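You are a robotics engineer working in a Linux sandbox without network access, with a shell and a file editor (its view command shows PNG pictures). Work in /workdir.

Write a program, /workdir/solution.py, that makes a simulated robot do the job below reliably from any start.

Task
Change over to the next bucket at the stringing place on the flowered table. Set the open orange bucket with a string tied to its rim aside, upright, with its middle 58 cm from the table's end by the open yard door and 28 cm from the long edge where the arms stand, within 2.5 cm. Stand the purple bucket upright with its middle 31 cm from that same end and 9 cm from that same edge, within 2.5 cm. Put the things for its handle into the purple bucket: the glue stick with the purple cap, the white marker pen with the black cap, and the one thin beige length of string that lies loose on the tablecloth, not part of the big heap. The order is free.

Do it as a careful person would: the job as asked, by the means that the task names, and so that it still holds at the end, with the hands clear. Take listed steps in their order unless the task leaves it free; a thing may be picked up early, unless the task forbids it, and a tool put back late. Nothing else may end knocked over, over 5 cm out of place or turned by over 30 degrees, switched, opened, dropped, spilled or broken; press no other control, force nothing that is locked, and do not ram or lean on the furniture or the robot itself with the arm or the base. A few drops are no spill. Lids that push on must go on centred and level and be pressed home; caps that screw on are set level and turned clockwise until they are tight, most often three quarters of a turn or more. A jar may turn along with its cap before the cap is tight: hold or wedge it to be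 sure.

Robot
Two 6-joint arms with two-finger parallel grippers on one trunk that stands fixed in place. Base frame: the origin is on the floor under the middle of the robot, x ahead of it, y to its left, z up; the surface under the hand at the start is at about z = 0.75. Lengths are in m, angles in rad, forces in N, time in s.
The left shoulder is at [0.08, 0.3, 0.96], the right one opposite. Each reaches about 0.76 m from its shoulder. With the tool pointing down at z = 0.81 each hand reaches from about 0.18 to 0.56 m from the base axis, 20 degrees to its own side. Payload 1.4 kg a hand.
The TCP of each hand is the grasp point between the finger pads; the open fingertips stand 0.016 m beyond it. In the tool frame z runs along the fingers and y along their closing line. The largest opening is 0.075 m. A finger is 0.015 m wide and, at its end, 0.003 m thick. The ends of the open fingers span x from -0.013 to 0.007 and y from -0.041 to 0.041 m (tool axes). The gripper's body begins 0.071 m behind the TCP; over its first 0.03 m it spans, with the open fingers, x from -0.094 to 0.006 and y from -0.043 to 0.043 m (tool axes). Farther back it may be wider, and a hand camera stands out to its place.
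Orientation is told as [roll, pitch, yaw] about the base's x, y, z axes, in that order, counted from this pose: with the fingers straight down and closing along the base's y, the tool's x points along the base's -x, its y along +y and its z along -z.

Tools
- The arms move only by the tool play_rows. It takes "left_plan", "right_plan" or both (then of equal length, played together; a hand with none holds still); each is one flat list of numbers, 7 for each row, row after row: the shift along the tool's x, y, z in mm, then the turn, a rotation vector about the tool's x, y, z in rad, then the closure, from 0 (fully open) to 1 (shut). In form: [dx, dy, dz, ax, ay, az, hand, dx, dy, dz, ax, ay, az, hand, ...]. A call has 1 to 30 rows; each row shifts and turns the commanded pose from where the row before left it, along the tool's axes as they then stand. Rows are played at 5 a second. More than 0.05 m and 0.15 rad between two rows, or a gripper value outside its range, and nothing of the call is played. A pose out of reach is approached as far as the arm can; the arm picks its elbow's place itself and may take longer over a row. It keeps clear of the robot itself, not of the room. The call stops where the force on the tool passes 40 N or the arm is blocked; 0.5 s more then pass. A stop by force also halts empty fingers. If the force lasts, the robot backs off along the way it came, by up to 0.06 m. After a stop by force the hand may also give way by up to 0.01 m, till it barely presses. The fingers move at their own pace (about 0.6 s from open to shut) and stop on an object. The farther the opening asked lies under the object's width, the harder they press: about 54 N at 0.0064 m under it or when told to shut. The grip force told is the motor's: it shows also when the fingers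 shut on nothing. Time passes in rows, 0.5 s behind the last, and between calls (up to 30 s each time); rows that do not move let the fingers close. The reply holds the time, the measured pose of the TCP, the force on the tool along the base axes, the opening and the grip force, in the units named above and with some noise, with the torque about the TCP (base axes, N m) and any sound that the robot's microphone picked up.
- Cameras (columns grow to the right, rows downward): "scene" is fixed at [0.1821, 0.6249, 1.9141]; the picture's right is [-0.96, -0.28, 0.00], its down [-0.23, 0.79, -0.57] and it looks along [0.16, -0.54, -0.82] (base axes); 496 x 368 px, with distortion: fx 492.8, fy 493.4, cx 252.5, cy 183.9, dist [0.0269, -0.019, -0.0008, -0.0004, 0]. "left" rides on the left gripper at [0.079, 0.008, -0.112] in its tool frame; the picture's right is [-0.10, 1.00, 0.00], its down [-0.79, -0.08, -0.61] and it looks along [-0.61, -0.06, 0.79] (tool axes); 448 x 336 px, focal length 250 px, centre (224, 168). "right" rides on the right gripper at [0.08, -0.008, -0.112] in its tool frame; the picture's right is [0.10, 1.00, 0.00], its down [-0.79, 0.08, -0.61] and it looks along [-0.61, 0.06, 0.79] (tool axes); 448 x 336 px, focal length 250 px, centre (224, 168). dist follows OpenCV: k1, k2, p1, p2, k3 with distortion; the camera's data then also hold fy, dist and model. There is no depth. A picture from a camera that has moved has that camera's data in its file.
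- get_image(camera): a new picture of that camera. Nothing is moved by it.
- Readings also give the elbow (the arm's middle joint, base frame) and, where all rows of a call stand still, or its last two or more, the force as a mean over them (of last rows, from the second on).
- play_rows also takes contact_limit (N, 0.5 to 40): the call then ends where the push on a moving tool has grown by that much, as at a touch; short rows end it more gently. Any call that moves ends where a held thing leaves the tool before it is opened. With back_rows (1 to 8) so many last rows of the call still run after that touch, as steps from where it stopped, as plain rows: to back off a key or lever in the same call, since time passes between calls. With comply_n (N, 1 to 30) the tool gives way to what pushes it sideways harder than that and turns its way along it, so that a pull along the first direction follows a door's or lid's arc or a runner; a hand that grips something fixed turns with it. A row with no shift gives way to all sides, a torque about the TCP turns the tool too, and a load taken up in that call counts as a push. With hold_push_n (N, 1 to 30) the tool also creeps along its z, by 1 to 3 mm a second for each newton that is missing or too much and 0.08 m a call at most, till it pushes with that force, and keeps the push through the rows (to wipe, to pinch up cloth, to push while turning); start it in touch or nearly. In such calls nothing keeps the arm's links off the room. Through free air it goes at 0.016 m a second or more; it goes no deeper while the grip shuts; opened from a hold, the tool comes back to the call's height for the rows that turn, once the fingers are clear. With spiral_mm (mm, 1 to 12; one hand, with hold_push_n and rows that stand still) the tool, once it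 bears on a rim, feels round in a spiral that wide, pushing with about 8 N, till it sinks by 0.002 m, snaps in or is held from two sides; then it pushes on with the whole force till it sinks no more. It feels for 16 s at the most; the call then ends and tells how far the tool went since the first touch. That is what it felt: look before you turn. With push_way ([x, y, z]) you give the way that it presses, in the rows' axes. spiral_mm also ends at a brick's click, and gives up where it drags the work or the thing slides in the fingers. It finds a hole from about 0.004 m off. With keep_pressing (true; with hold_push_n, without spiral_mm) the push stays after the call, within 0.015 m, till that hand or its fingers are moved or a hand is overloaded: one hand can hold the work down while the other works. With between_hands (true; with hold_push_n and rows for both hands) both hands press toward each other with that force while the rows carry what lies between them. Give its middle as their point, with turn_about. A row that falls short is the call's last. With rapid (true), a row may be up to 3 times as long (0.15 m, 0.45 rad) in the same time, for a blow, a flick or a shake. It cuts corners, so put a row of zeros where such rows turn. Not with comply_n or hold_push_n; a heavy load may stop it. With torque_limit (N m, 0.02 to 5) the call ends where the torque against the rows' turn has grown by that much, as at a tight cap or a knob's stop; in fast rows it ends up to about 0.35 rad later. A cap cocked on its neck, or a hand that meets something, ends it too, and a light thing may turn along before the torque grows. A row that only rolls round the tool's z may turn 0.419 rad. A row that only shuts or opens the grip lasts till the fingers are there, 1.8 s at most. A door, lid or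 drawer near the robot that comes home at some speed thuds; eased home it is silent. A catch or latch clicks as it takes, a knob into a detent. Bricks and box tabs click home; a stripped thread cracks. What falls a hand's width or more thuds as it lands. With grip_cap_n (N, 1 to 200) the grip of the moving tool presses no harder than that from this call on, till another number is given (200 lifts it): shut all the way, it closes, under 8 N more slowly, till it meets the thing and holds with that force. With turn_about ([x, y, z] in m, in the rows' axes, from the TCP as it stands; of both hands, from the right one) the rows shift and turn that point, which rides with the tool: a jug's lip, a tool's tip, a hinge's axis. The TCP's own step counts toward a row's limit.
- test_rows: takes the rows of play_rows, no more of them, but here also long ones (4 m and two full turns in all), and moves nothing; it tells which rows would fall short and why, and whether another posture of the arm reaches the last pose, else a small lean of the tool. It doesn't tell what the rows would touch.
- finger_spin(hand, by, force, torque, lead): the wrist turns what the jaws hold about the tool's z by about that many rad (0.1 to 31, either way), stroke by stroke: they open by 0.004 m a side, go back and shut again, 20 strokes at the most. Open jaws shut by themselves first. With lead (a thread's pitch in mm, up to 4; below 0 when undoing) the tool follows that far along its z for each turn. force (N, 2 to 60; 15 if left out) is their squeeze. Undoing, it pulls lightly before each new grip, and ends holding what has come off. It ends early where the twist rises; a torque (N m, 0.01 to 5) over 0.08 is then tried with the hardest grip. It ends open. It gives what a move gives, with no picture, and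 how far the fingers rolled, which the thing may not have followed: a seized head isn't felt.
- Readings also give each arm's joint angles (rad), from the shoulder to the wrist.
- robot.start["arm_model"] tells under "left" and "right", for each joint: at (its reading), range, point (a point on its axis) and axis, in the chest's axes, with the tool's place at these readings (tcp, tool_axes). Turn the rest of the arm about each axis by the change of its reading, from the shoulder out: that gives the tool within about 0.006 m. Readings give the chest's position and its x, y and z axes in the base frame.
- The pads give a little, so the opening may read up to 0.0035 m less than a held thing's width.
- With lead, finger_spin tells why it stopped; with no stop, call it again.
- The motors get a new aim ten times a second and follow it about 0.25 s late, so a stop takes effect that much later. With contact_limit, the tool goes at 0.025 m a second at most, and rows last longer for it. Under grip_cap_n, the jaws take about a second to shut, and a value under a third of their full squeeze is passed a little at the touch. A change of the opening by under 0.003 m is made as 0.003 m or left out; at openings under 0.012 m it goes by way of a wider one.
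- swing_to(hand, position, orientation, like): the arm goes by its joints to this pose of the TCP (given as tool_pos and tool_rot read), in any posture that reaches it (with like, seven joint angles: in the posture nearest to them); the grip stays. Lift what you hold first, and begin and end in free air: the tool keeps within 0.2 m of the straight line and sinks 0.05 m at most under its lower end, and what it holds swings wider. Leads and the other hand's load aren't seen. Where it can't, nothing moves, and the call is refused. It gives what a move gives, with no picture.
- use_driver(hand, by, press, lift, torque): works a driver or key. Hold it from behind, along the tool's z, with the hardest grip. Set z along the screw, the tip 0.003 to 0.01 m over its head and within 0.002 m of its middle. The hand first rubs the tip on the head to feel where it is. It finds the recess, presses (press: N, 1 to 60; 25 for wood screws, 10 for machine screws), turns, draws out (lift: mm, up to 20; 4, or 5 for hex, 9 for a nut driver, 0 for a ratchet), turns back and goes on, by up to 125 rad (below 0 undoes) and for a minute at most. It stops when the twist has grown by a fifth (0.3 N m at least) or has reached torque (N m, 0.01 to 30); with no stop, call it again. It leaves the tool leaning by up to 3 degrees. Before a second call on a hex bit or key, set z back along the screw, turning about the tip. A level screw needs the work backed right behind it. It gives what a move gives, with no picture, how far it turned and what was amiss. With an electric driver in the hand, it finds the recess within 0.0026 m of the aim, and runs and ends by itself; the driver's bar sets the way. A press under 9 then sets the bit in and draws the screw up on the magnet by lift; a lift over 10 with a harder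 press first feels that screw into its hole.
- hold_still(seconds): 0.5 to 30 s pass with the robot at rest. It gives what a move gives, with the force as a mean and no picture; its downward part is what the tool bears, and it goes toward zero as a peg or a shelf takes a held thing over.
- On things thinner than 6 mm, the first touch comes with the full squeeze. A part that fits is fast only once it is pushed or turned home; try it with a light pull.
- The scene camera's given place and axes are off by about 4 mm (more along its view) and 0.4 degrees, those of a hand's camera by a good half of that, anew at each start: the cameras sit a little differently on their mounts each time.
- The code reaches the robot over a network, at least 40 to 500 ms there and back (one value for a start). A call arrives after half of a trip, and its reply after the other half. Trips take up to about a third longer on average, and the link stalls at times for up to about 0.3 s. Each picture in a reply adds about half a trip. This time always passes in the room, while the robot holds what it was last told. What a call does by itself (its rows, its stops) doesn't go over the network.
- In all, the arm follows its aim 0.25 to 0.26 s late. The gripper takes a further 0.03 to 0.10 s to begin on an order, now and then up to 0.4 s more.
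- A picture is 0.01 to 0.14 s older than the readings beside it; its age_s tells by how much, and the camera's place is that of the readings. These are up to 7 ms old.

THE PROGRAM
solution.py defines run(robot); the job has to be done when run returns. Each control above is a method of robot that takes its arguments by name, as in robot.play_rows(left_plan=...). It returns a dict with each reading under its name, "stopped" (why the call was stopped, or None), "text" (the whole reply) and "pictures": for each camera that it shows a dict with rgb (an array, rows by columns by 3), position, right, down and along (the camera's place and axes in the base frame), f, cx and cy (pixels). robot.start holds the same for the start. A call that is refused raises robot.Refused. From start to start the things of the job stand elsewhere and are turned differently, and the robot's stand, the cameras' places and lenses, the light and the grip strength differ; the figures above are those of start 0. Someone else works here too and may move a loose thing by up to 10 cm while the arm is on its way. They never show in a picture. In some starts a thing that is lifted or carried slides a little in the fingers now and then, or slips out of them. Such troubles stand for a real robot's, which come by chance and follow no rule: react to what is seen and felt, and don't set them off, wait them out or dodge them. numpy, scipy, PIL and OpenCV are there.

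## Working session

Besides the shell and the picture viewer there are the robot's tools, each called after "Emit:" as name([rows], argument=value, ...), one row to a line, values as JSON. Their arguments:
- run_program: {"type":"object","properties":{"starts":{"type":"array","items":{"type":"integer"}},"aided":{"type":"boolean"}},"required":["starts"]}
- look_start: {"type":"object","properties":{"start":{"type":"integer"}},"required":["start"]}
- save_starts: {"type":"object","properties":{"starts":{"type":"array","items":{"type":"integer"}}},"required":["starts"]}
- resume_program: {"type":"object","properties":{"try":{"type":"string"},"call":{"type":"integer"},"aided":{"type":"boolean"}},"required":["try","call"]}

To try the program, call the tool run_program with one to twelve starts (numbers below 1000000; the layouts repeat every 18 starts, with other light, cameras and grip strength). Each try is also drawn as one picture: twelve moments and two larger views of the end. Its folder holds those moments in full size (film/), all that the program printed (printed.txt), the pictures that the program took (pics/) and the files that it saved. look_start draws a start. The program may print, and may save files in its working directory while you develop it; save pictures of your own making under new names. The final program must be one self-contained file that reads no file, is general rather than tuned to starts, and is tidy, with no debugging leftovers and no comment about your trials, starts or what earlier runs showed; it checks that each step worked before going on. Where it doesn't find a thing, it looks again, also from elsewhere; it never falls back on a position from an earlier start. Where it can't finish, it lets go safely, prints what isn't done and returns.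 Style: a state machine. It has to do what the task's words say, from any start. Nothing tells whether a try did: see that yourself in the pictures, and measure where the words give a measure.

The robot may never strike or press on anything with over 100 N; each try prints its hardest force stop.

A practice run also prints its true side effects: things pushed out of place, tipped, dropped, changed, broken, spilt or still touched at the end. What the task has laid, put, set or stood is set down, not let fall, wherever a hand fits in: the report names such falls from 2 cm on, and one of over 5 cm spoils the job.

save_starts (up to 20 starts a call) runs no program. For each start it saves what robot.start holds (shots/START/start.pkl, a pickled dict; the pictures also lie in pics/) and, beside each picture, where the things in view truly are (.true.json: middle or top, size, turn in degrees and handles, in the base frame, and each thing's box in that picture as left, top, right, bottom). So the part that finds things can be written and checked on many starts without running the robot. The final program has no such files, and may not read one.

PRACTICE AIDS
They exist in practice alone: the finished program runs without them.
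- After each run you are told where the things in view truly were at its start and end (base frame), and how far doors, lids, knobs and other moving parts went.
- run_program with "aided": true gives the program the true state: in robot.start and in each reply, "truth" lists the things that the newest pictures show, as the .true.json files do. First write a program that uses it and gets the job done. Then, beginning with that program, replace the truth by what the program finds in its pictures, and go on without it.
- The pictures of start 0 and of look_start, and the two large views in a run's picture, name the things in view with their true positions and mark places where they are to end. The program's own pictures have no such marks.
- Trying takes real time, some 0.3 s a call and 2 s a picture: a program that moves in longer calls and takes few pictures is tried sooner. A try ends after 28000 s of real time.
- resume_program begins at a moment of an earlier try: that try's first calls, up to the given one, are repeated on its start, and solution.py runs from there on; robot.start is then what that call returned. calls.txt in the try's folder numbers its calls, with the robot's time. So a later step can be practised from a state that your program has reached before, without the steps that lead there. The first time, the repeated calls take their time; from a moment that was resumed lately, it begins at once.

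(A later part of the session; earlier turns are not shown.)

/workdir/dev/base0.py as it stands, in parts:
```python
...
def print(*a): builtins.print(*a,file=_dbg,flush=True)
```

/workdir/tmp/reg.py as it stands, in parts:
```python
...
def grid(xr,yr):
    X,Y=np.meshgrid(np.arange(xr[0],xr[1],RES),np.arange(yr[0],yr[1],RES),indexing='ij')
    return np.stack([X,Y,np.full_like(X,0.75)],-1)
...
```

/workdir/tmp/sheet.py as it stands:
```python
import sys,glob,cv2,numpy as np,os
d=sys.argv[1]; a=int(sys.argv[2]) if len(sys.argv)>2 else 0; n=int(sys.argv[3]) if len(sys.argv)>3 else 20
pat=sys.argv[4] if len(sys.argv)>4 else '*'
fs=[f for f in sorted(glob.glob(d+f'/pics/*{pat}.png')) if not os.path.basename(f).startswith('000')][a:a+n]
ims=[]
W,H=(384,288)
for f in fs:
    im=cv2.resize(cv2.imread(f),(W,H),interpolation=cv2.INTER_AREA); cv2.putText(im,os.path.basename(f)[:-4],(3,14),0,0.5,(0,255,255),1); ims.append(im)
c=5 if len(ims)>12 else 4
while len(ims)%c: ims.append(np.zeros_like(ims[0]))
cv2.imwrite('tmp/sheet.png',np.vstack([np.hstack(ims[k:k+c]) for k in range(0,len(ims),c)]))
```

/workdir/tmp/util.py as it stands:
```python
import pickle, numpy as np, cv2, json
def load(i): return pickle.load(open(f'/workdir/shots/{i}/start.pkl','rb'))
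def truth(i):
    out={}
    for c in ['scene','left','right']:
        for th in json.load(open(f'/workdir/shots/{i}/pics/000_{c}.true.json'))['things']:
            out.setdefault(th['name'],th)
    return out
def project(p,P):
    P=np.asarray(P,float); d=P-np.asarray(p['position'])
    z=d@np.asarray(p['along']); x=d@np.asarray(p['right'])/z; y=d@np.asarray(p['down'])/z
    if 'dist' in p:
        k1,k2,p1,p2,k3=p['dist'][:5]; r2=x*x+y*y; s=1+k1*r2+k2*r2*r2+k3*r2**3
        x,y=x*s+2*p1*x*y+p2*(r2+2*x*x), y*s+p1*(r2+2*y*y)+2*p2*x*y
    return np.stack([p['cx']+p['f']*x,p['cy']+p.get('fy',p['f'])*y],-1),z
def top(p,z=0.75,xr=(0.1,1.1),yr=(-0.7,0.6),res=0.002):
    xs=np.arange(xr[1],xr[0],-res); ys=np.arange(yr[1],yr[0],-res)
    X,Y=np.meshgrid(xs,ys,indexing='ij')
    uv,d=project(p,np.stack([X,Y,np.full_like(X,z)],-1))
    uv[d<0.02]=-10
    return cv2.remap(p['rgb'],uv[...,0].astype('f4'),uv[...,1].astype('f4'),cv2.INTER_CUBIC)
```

View /workdir/start0/pics/000_scene.png

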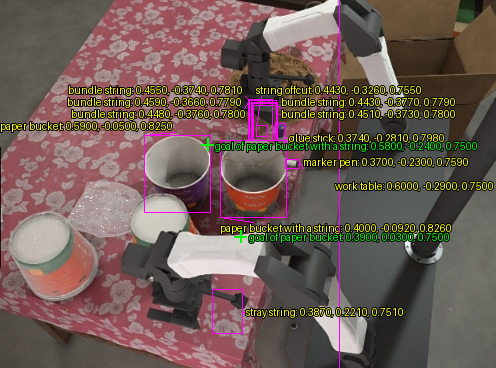

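```bash
cd /workdir; python tmp/sheet.py runs/004_start4 0 20; cp tmp/sheet.png tmp/s1.png; python tmp/sheet.py runs/005_start7 0 20; cp tmp/sheet.png tmp/s2.png; cat dev/exp1.py; cat dev/exp2.py; python - <<'E'
import sys; sys.path.insert(0,'tmp')
from util import *
s=load(0); print(s.keys()); import pprint; pprint.pprint(s['arm_model']); print(s['pictures']['left'].keys(), s['pictures']['scene'].keys())
E
```

```text
def run(robot):
    b=Bot(robot)
    pb=b.thing('paper bucket')[0]['centre']; ex,ey=pb[0]-0.29,pb[1]+0.39
    print('corner',ex,ey)
    def T(u,v,z): return np.array([ex+u,ey-v,z])
    for h in ('left','right'):
        p,R=b.pose(h); b.move(h,p+[0,0,0.11],att(0,10))
    for p,R in [(T(.07,.62,.99),att(0,0)),(T(.07,.62,.92),att(0,15)),(T(.1,.62,.92),att(60,0)),(T(.1,.66,.92),att(-60,0)),(T(.25,.62,.93),att(10,20)),(T(.30,.62,.85),att(0,15)),(T(.30,.62,.97),att(0,35)),(T(.2,.62,.97),att(90,0,20)),(T(.1,.5,.98),att(30,10))]:
        b.move('right',p,R); b.pic('right')
    b.move('right',[0.3,-0.45,1.0],att(-30,10))
    for p,R in [(T(.07,.12,.99),att(0,0)),(T(.07,.1,.92),att(0,15)),(T(.06,.1,.85),att(0,15)),(T(.06,.1,.80),att(20,15)),(T(.06,.1,.92),att(50,0)),(T(.06,.1,.99),att(0,0)),(T(.1,.25,.99),att(-40,0))]:
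        b.move('left',p,R); b.pic('left')
    b.hand('left',0.5); b.pic('left'); b.hand('left',1); b.pic('left')
    b.move('left',[0.25,0.5,1.0],att(50,10))
    b.pic('scene')
    b.save()
def run(robot):
    b=Bot(robot)
    pb=b.thing('paper bucket')[0]['centre']; ex,ey=pb[0]-0.29,pb[1]+0.39
    ob=b.thing('paper bucket with a string')[0]['centre']; gl=b.thing('glue stick')[0]['centre']
    def T(u,v,z): return np.array([ex+u,ey-v,z])
    def tr(*n):
        for t in b.truth:
            if t['name'] in n: print('   T',t['name'],t['centre'],t.get('tilt'),t.get('yaw'),t.get('foot_top_z'),t.get('corners'))
    for h in ('left','right'):
        p,R=b.pose(h); b.move(h,p+[0,0,0.11],att(0,10))
    def wall(c,z):
        d=np.array([c[0]-0.06,c[1]+0.3]); a=np.degrees(np.arctan2(d[1],d[0])); d/=np.linalg.norm(d)
        r=0.083-(0.9-z)*0.15
        return np.array([c[0]-d[0]*r,c[1]-d[1]*r,z]),att(a-90,0,8.7)
    up=np.array([0,0,1.])
    for c,g,via in((ob,T(.28,.58,0),None),(pb,T(.09,.31,0),T(.15,.42,0))):
        p,R=wall(c,0.888)
        b.move('right',p+0.06*up,R,grip=0.3); b.pic('right')
        b.move('right',p,R,step=0.015); b.pic('right')
        b.hand('right',1,4); b.pic('right'); b.pic('scene'); tr('paper bucket','paper bucket with a string')
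        b.move('right',p+0.03*up,R,step=0.01); b.pic('right'); b.pic('scene'); tr('paper bucket','paper bucket with a string')
        if via is not None:
            p,R=wall(via,0.888); b.move('right',p+0.03*up,R,step=0.02)
        p,R=wall(g,0.888); b.move('right',p+0.03*up,R,step=0.02); b.pic('scene'); tr('paper bucket','paper bucket with a string')
        b.move('right',p,R,step=0.01); b.pic('scene'); tr('paper bucket','paper bucket with a string')
        b.hand('right',0.5,3); b.move('right',p+0.06*up,R,step=0.02); b.pic('right'); b.pic('scene'); tr('paper bucket','paper bucket with a string')
    # string
    s=T(.087,.128,0.75)
    R=att(0,8)
    b.move('left',s+0.1*up,R,grip=0.5); b.pic('left')
    b.move('left',s+0.035*up,R); b.pic('left')
    b.move('left',s+0.0*up,R,step=0.005,contact_limit=6); b.pic('left')
    b.hand('left',1,4); b.pic('left')
    p,_=b.pose('left'); b.move('left',p+0.05*up,R); b.pic('left'); tr('stray string')
    b.move('left',p+0.15*up,R); b.pic('left'); b.pic('scene'); tr('stray string')
    b.move('right',[0.3,-0.3,1.0],att(0,10))
    g=T(.09-.035,.31,1.02)
    b.move('left',[p[0],p[1],1.02],att(0,15)); b.move('left',g,att(0,15)); b.pic('left'); b.pic('scene'); tr('stray string')
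    b.move('left',[g[0],g[1],0.85],att(0,10),step=0.015); b.pic('left'); tr('stray string')
    b.hand('left',0.75,3); b.pic('left'); tr('stray string')
    b.move('left',g,att(0,15)); b.pic('left'); b.pic('scene'); tr('stray string','paper bucket')
    b.save()
dict_keys(['stopped', 'text', 'clock', 'left_tool_pos', 'left_tool_rot', 'left_force', 'left_moment', 'left_finger_gap', 'left_finger_force', 'left_joint angles', 'left_elbow', 'right_tool_pos', 'right_tool_rot', 'right_force', 'right_moment', 'right_finger_gap', 'right_finger_force', 'right_joint angles', 'right_elbow', 'chest position', 'chest axes', 'pictures', 'arm_model'])
{'left': {'at': [0.00541, 0.46705, 0.0, 1.62595, 1.04563, 1.56224, -0.00506],
          'axis': [[0.0, 0.0, -1.0],
                   [0.0053, 1.0, 0.0],
                   [0.0, 0.0, 0.0],
                   [0.0053, 1.0, 0.0],
                   [0.0053, 1.0, 0.0],
                   [1.0, -0.0053, 0.0028],
                   [-0.0028, 0.0086, 1.0]],
          'point': [[0.06, 0.3, -0.0409],
                    [0.08, 0.2999, 0.0],
                    [0.08, 0.2999, 0.0],
                    [0.1989, 0.2992, 0.2357],
                    [0.4411, 0.2979, 0.1655],
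                    [0.4808, 0.2978, 0.0916],
                    [0.4414, 0.2977, 0.0562]],
          'range': [[-2.58309, 3.01942],
                    [-1.53589, 2.05949],
                    [0.0, 0.0],
                    [0.03491, 3.05433],
                    [-1.53589, 1.53589],
                    [0.03491, 3.10669],
                    [-2.05949, 2.05949]],
          'slides': [False, False, False, False, False, False, False],
          'tcp': [0.3978, 0.297, -0.0749],
          'tool_axes': [[-0.9999, 0.0104, -0.0029],
                        [0.0105, 0.9999, -0.0086],
                        [0.0028, -0.0086, -1.0]]},
 'right': {'at': [0.00541, 0.46757, 0.0, 1.62752, 1.04283, 1.57813, -0.00332],
           'axis': [[0.0, 0.0, 1.0],
                    [-0.0055, 1.0, 0.0],
                    [0.0, 0.0, 0.0],
                    [-0.0055, 1.0, 0.0],
                    [-0.0055, 1.0, 0.0],
                    [-1.0, -0.0055, -0.0036],
                    [0.0036, -0.0072, -1.0]],
           'point': [[0.06, -0.3, -0.0409],
                     [0.08, -0.2999, 0.0],
                     [0.08, -0.2999, 0.0],
                     [0.199, -0.2992, 0.2357],
                     [0.4411, -0.2979, 0.1649],
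                     [0.4809, -0.2977, 0.0911],
                     [0.4415, -0.2982, 0.0556]],
           'range': [[-2.58309, 3.01942],
                     [-1.53589, 2.05949],
                     [0.0, 0.0],
                     [0.03491, 3.05433],
                     [-1.53589, 1.53589],
                     [0.03491, 3.10669],
                     [-2.05949, 2.05949]],
           'slides': [False, False, False, False, False, False, False],
           'tcp': [0.398, -0.2995, -0.0755],
           'tool_axes': [[-1.0, -0.0089, -0.0036],
                         [-0.0089, 0.9999, -0.0073],
                         [0.0036, -0.0072, -1.0]]}}
dict_keys(['position', 'right', 'down', 'along', 'f', 'cx', 'cy', 'age_s', 'rgb']) dict_keys(['position', 'right', 'down', 'along', 'f', 'cx', 'cy', 'fy', 'dist', 'model', 'age_s', 'rgb'])
```

View /workdir/tmp/s1.png

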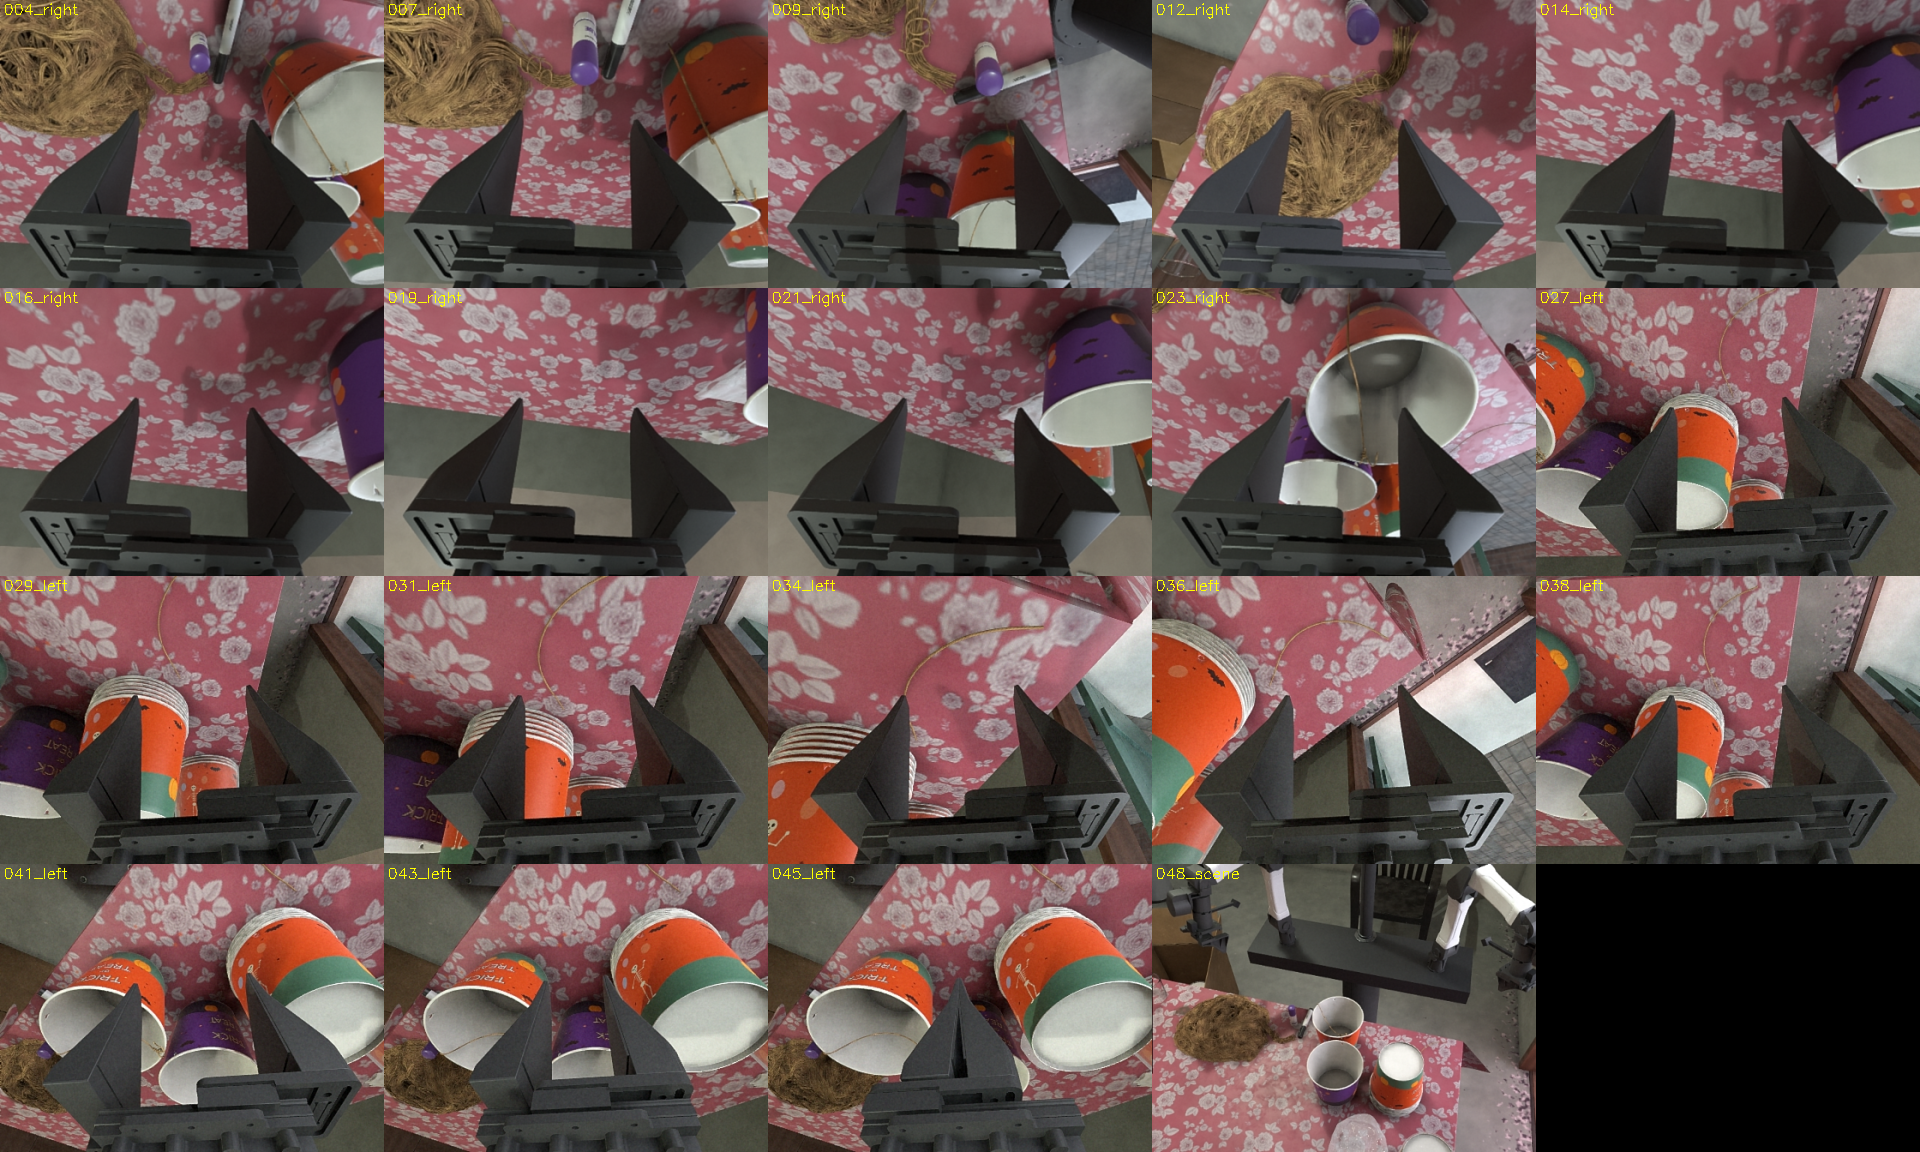

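View /workdir/tmp/s2.png

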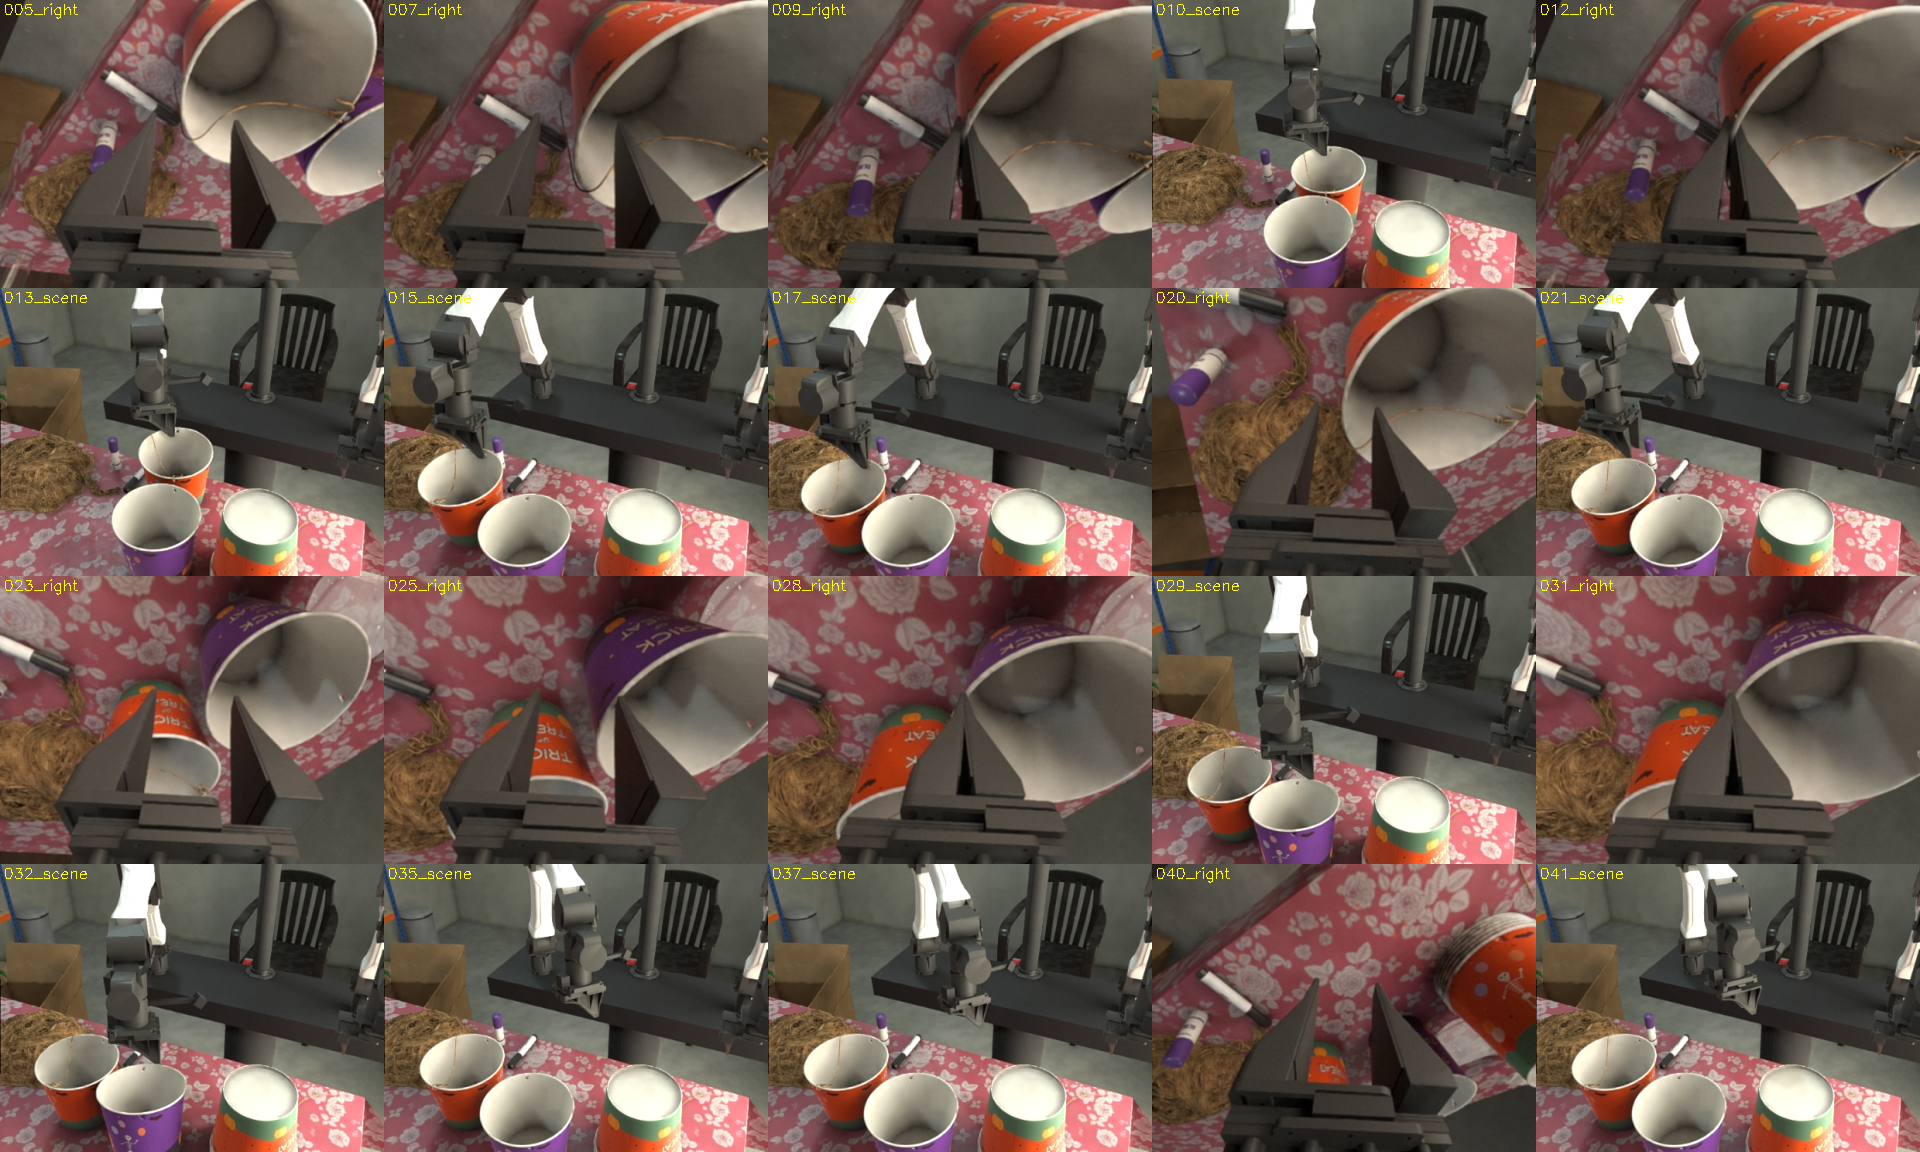

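```bash
cd /workdir; cat > dev/p1_base.py <<'E'
"""Changes over to the next bucket at the stringing place.

The orange bucket is set aside, the purple one is stood at the stringing place, and the loose
string, the glue stick and the marker pen are put into it.

Everything is measured in the scene camera's frame. Each picture of a hand camera is matched
against the tablecloth's pattern, which tells how far that hand truly is from its readings.
Poses are 4 x 4 matrices, spheres are rows of x, y, z and radius, units are m, rad and N.
"""
from collections import Counter
from enum import Enum, auto

import cv2
import numpy as np
from scipy import ndimage, sparse
from scipy.optimize import least_squares
from scipy.sparse.csgraph import dijkstra
from scipy.spatial.transform import Rotation

# The job. A place is (from the long edge by the arms, from the end by the yard door).
ORANGE_PLACE = (0.28, 0.58)
PURPLE_PLACE = (0.09, 0.31)
PLACE_TOLERANCE = 0.025

# Sizes of the things.
TABLE_Z = 0.75
BUCKET_FOOT, BUCKET_RIM, BUCKET_HEIGHT = 0.062, 0.0855, 0.15
RIM_Z = TABLE_Z + BUCKET_HEIGHT
FLOOR_Z = TABLE_Z + 0.006
STACK_HEIGHT = 0.19
STRING_LENGTH = 0.19

# The robot.
FULL_GAP = 0.075
TIP_LENGTH = 0.016
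SHOULDER_OFFSET, UPPER_ARM, FOREARM, WRIST = 0.02, 0.264, 0.252, 0.074
ELBOW_OFFSET = 0.24
TCP_FROM_WRIST = np.array([0.044, 0.0, 0.166])
JOINT_LOW = np.array([-1.6, -0.7, 0.62, -1.48, -1.3, -1.98])
JOINT_HIGH = np.array([1.6, 1.9, 2.9, 1.48, 1.3, 1.98])
PLATFORM = np.array([[-0.2, -0.43, 0.81], [0.162, 0.43, 0.87]])

UP = np.array([0.0, 0.0, 1.0])
FINGERS_DOWN = np.diag([-1.0, 1.0, -1.0])


class Setback(Exception):
    """A step did not work out; the job steps back and goes on from what it then sees."""


# ---------------------------------------------------------------------------------- geometry

def norm(vectors):
    return np.linalg.norm(vectors, axis=-1)


def unit(vectors):
    return vectors / np.maximum(norm(vectors), 1e-9)[..., None]


def heading(angle):
    """Level unit vector at this angle from the x axis."""
    angle = np.asarray(angle, float)
    return np.stack([np.cos(angle), np.sin(angle), np.zeros_like(angle)], -1)


def bearing(vectors):
    return np.arctan2(vectors[..., 1], vectors[..., 0])


def at_height(points, z):
    points = np.asarray(points, float)
    return np.stack(np.broadcast_arrays(points[..., 0], points[..., 1], z), -1)


def apart(one, other):
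    """Distance as seen from above."""
    return norm(np.asarray(one)[..., :2] - np.asarray(other)[..., :2])


def turn(vector):
    return Rotation.from_rotvec(vector).as_matrix()


def turn_vector(matrix):
    return Rotation.from_matrix(matrix).as_rotvec()


def attitude(yaw, pitch=0.0, roll=0.0):
    """Tool axes; with a positive pitch the fingers point away from the camera's side."""
    angles = np.stack(np.broadcast_arrays(roll, -np.asarray(pitch), yaw), -1)
    return Rotation.from_euler('xyz', angles).as_matrix() @ FINGERS_DOWN


def make_pose(position, axes):
    position, axes = np.asarray(position), np.asarray(axes)
    pose = np.zeros(np.broadcast_shapes(position.shape[:-1], axes.shape[:-2]) + (4, 4))
    pose[..., :3, :3], pose[..., :3, 3], pose[..., 3, 3] = axes, position, 1.0
    return pose


def place_of(pose):
    return pose[..., :3, 3]


def axes_of(pose):
    return pose[..., :3, :3]


def shifted(pose, by):
    return make_pose(place_of(pose) + by, axes_of(pose))


def nudged(pose, by):
    """The pose shifted by by[:3] and turned about its own origin by by[3:]."""
    return make_pose(place_of(pose) + by[:3], turn(by[3:]) @ axes_of(pose))


def difference(pose, target):
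    """The nudge that takes the pose to the target."""
    return np.r_[place_of(target) - place_of(pose), turn_vector(axes_of(target) @ axes_of(pose).T)]


def carried(pose, rows):
    """Points or spheres given in the frame of each pose, in the base frame."""
    points = rows[..., :3] @ np.swapaxes(axes_of(pose), -1, -2) + place_of(pose)[..., None, :]
    rest = np.broadcast_to(rows[..., 3:], points.shape[:-1] + (rows.shape[-1] - 3,))
    return np.concatenate([points, rest], -1)


def spheres_at(points, radius):
    points = np.asarray(points, float)
    radii = np.broadcast_to(radius, points.shape[:-1])
    return np.concatenate([points, radii[..., None]], -1)


def combinations(*ranges):
    """One flat array for each range, together running through all combinations."""
    return [grid.ravel() for grid in np.meshgrid(*ranges, indexing='ij')]


def degrees(first, last, step):
    return np.radians(np.arange(first, last + step / 2, step))


def ramp(values, low, high):
    """0 at low, 1 at high, straight in between."""
    return np.clip((values - low) / (high - low), 0.0, 1.0)


def steps_along(poses, length, angle=0.12):
    """Poses at most this far apart that lead from the first of the given ones through the rest."""
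    steps = []
    for start, end in zip(poses, poses[1:]):
        change = difference(start, end)
        count = int(max(norm(change[:3]) / length, norm(change[3:]) / angle)) + 1
        steps += [nudged(start, change * (i + 1) / count) for i in range(count)]
    return np.array(steps)


# ------------------------------------------------------------------------------------ shapes

class Cone:
    """A round, tapering thing that stands on the table: a bucket, or a stack of upturned ones."""

    def __init__(self, centre, foot, top, height, hollow=False):
        self.centre = centre
        self.foot, self.top, self.height, self.hollow = foot, top, height, hollow

    def radius_at(self, z):
        return self.foot + (self.top - self.foot) * ramp(z, TABLE_Z, TABLE_Z + self.height)

    def distance(self, points):
        radius, rise = apart(points, self.centre), points[..., 2] - TABLE_Z
        flare = self.top - self.foot
        share = ((radius - self.foot) * flare + rise * self.height) / (flare**2 + self.height**2)
        share = np.clip(share, 0.0, 1.0)
        side = np.hypot(radius - self.foot - share * flare, rise - share * self.height)
        if self.hollow:
            return side
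        ends = np.maximum(rise - self.height, -rise)
        return np.where(radius < self.radius_at(points[..., 2]), np.maximum(ends, -side), side)

    def spheres(self):
        heights = TABLE_Z + np.linspace(0.02, self.height, 4)
        return spheres_at(at_height(self.centre, heights), self.radius_at(heights))


class Lump:
    """A thing of any shape, as a set of spheres."""

    def __init__(self, spheres):
        self.balls = spheres

    def distance(self, points):
        least = np.full(points.shape[:-1], np.inf)
        for sphere in self.spheres():
            least = np.minimum(least, norm(points - sphere[:3]) - sphere[3])
        return least

    def spheres(self):
        return self.balls


def clearance(spheres, obstacles):
    """Least distance of each set of spheres from the obstacles and the robot's platform."""
    points = spheres[..., :3]
    least = norm(points - np.clip(points, *PLATFORM))
    for obstacle in obstacles:
        least = np.minimum(least, obstacle.distance(points))
    return (least - spheres[..., 3]).min(-1)


def hand_spheres(gap):
    """The fingers, the gripper's body and the camera, in the tool frame."""
    half = gap / 2
    finger = [(-0.001, 0.002, 0.013, 0.003), (-0.002, 0.003, 0.0, 0.005),
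              (-0.016, 0.002, 0.0, 0.004), (-0.002, 0.006, -0.018, 0.007),
              (-0.03, 0.004, -0.016, 0.005), (-0.005, 0.011, -0.037, 0.01),
              (-0.042, 0.006, -0.033, 0.007), (-0.056, 0.008, -0.048, 0.007)]
    rows = [(x, side * (half + y), z, r) for side in (-1, 1) for x, y, z, r in finger]
    for x in np.linspace(-0.08, -0.006, 5):
        rows += [(x, y * (half + 0.027), -0.06, 0.008) for y in (-1, -0.33, 0.33, 1)]
    for x in np.linspace(-0.086, -0.002, 5):
        rows += [(x, y, -0.078, 0.008) for y in (-0.035, 0.035)]
    rows += [(-0.044, 0.0, z, 0.032) for z in (-0.11, -0.14, -0.17)]
    rows += [(x, 0.0, -0.119 - 0.07 * x, 0.008) for x in np.linspace(0.0, 0.075, 6)]
    rows += [(0.091, y, -0.125, 0.018) for y in (-0.008, 0.008)]
    return np.array(rows)


# -------------------------------------------------------------------------------- kinematics

def inverse_kinematics(base, poses):
    """Heading, shoulder, elbow, wrist pitch, lean and roll for each pose, and if it is in reach."""
    axes = axes_of(poses)
    x, y, z = axes[..., 0], axes[..., 1], axes[..., 2]
    wrist = place_of(poses) - axes @ TCP_FROM_WRIST - base
    course = bearing(wrist)
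    outward, across = heading(course), heading(course + np.pi / 2)
    lean = np.arcsin(np.clip((z * across).sum(-1), -1.0, 1.0))
    pitch = np.arctan2((z * outward).sum(-1), -z[..., 2])
    front = outward * np.cos(pitch)[..., None] + UP * np.sin(pitch)[..., None]
    roll = np.arctan2((front * y).sum(-1), -(front * x).sum(-1))
    out = (wrist * outward).sum(-1) - SHOULDER_OFFSET - WRIST * np.sin(pitch)
    up = wrist[..., 2] + WRIST * np.cos(pitch)
    cosine = (out**2 + up**2 - UPPER_ARM**2 - FOREARM**2) / (2 * UPPER_ARM * FOREARM)
    bend = np.arccos(np.clip(cosine, -1.0, 1.0))
    shoulder = np.arctan2(out, up) - np.arctan2(FOREARM * np.sin(bend),
                                                UPPER_ARM + FOREARM * np.cos(bend))
    elbow = bend + ELBOW_OFFSET
    joints = np.stack([course, shoulder, elbow, np.pi - pitch - shoulder - elbow, lean, roll], -1)
    return joints, ((joints > JOINT_LOW) & (joints < JOINT_HIGH)).all(-1)


def forward_kinematics(base, joints):
    """The tool's pose for each set of joints, and spheres round the forearm and the wrist."""
    course, shoulder, elbow, wrist, lean, roll = np.moveaxis(joints, -1, 0)[..., None]
    outward, across = heading(course[..., 0]), heading(course[..., 0] + np.pi / 2)

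    def link(angle):
        return np.sin(angle) * outward + np.cos(angle) * UP

    elbow_at = base + SHOULDER_OFFSET * outward + UPPER_ARM * link(shoulder)
    hinge_at = elbow_at + FOREARM * link(shoulder + elbow - ELBOW_OFFSET)
    hanging, front = link(shoulder + elbow + wrist), link(shoulder + elbow + wrist - np.pi / 2)
    wrist_at = hinge_at + WRIST * hanging
    sideways = np.cos(lean) * across - np.sin(lean) * hanging
    axes = np.stack([np.sin(roll) * sideways - np.cos(roll) * front,
                     np.cos(roll) * sideways + np.sin(roll) * front,
                     np.cos(lean) * hanging + np.sin(lean) * across], -1)
    links = np.stack([(elbow_at + hinge_at) / 2, hinge_at, wrist_at + 0.025 * front,
                      wrist_at + 0.055 * front], -2)
    return (make_pose(wrist_at + axes @ TCP_FROM_WRIST, axes),
            spheres_at(links, np.array([0.04, 0.045, 0.037, 0.037])))


E
cat > tmp/t_kin.py <<'E'
import sys; sys.path.insert(0,'tmp'); exec(open('dev/p1_base.py').read())
import pickle
from util import load,truth
L=pickle.load(open('runs/005_start7/log.pkl','rb'))
for e in L['log'][::5]:
    st=e['state']
    for h,s in(('right',-1),):
        P=make_pose(st[h+'_tool_pos'],Rotation.from_euler('xyz',st[h+'_tool_rot']).as_matrix()@FINGERS_DOWN)
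        base=np.array([.06,s*.3,.96]); q,ok=inverse_kinematics(base,P); F,_=forward_kinematics(base,q)
        print(np.round(q,2),ok,np.round(st[h+'_joint angles'],2),np.abs(F-P).max().round(5))
import json
for i in range(18):
    T={}
    for c in ['scene','left','right']:
        for th in json.load(open(f'shots/{i}/pics/000_{c}.true.json'))['things']: T.setdefault(th['name'],[]).append(th)
    pb=[t for t in T.get('paper bucket',[]) if abs(t['centre'][2]-.825)<.002]
    print(i,{k[:12]:(np.round(v[0]['centre'][:2],3).tolist(),v[0].get('yaw')) for k,v in T.items() if k in('paper bucket','glue stick','marker pen')})
print(json.load(open('shots/7/pics/000_scene.true.json'))['things'][:3])
E
python tmp/t_kin.py
```

```text
[ 0.43 -0.05  2.01  1.03  0.02  1.4 ] True [ 0.43 -0.06  0.    2.    1.03  1.55  1.4 ] 0.0
[ 0.44 -0.01  2.12  0.9   0.02  1.41] True [ 0.44 -0.01  0.    2.12  0.9   1.55  1.41] 0.0
[0.38 0.6  1.15 1.23 0.01 1.48] True [0.38 0.6  0.   1.15 1.22 1.56 1.48] 0.0
[0.38 0.64 1.29 1.08 0.01 1.47] True [0.38 0.64 0.   1.29 1.08 1.56 1.47] 0.0
[0.73 0.2  1.78 1.03 0.02 1.44] True [0.73 0.2  0.   1.78 1.03 1.55 1.44] 0.0
[0.73 0.2  1.78 1.03 0.02 1.44] True [0.73 0.2  0.   1.78 1.03 1.55 1.44] 0.0
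[ 0.01 -0.11  1.85  1.24 -0.01  0.01] True [ 0.   -0.11  0.    1.85  1.24  1.58  0.01] 0.0
0 {'paper bucket': ([0.59, -0.05], -90.0), 'glue stick': ([0.374, -0.281], 112.0), 'marker pen': ([0.37, -0.23], 0.0)}
1 {'paper bucket': ([0.49, 0.05], -90.0), 'glue stick': ([0.263, -0.231], 174.0), 'marker pen': ([0.27, -0.13], 0.0)}
2 {'paper bucket': ([0.59, 0.0], -90.0), 'glue stick': ([0.355, -0.25], -126.0), 'marker pen': ([0.37, -0.18], 0.0)}
3 {'paper bucket': ([0.49, 0.05], -90.0), 'glue stick': ([0.282, -0.235], 49.0), 'marker pen': ([0.27, -0.13], 0.0)}
4 {'paper bucket': ([0.59, 0.05], -90.0), 'glue stick': ([0.379, -0.171], -123.0), 'marker pen': ([0.37, -0.13], 0.0)}
5 {'paper bucket': ([0.54, 0.0], -90.0), 'glue stick': ([0.33, -0.251], -29.0), 'marker pen': ([0.32, -0.18], 0.0)}
6 {'paper bucket': ([0.59, 0.0], -90.0), 'glue stick': ([0.362, -0.227], 110.0), 'marker pen': ([0.37, -0.18], 0.0)}
7 {'paper bucket': ([0.54, -0.05], -90.0), 'glue stick': ([0.307, -0.308], -134.0), 'marker pen': ([0.32, -0.23], 0.0)}
8 {'paper bucket': ([0.54, -0.05], -90.0), 'glue stick': ([0.273, -0.318], 103.0), 'marker pen': ([0.32, -0.23], 0.0)}
9 {'paper bucket': ([0.54, 0.0], -90.0), 'glue stick': ([0.271, -0.281], 48.0), 'marker pen': ([0.32, -0.18], 0.0)}
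10 {'paper bucket': ([0.49, 0.05], -90.0), 'glue stick': ([0.218, -0.2], 66.0), 'marker pen': ([0.281, -0.129], 180.0)}
11 {'paper bucket': ([0.59, 0.0], -90.0), 'glue stick': ([0.367, -0.235], -98.0), 'marker pen': ([0.37, -0.18], 0.0)}
12 {'paper bucket': ([0.54, -0.05], -90.0), 'glue stick': ([0.292, -0.302], 155.0), 'marker pen': ([0.32, -0.23], 0.0)}
13 {'paper bucket': ([0.54, 0.05], -90.0), 'glue stick': ([0.262, -0.205], 159.0), 'marker pen': ([0.32, -0.13], 0.0)}
14 {'paper bucket': ([0.54, 0.05], -90.0), 'glue stick': ([0.299, -0.176], -173.0), 'marker pen': ([0.32, -0.13], 0.0)}
15 {'paper bucket': ([0.54, 0.0], -90.0), 'glue stick': ([0.282, -0.258], 45.0), 'marker pen': ([0.32, -0.18], 0.0)}
16 {'paper bucket': ([0.59, -0.05], -90.0), 'glue stick': ([0.359, -0.276], -110.0), 'marker pen': ([0.37, -0.23], 0.0)}
17 {'paper bucket': ([0.59, 0.0], -90.0), 'glue stick': ([0.368, -0.291], 14.0), 'marker pen': ([0.37, -0.18], 0.0)}
[{'name': 'paper bucket with a string', 'centre': [0.365, -0.09, 0.826], 'size': [0.171, 0.173, 0.151], 'yaw': -66.0, 'tilt': 0, 'foot_top_z': [0.75, 0.901], 'box': [180, 187, 276, 286]}, {'name': 'work table', 'top': [0.55, -0.29, 0.75], 'size': [1.22, 0.56], 'yaw': -90.0, 'box': [0, 169, 470, 372]}, {'name': 'paper bucket', 'centre': [0.54, -0.05, 0.825], 'size': [0.171, 0.171, 0.149], 'yaw': -90.0, 'tilt': 0, 'foot_top_z': [0.75, 0.899], 'box': [143, 250, 260, 371]}]
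```

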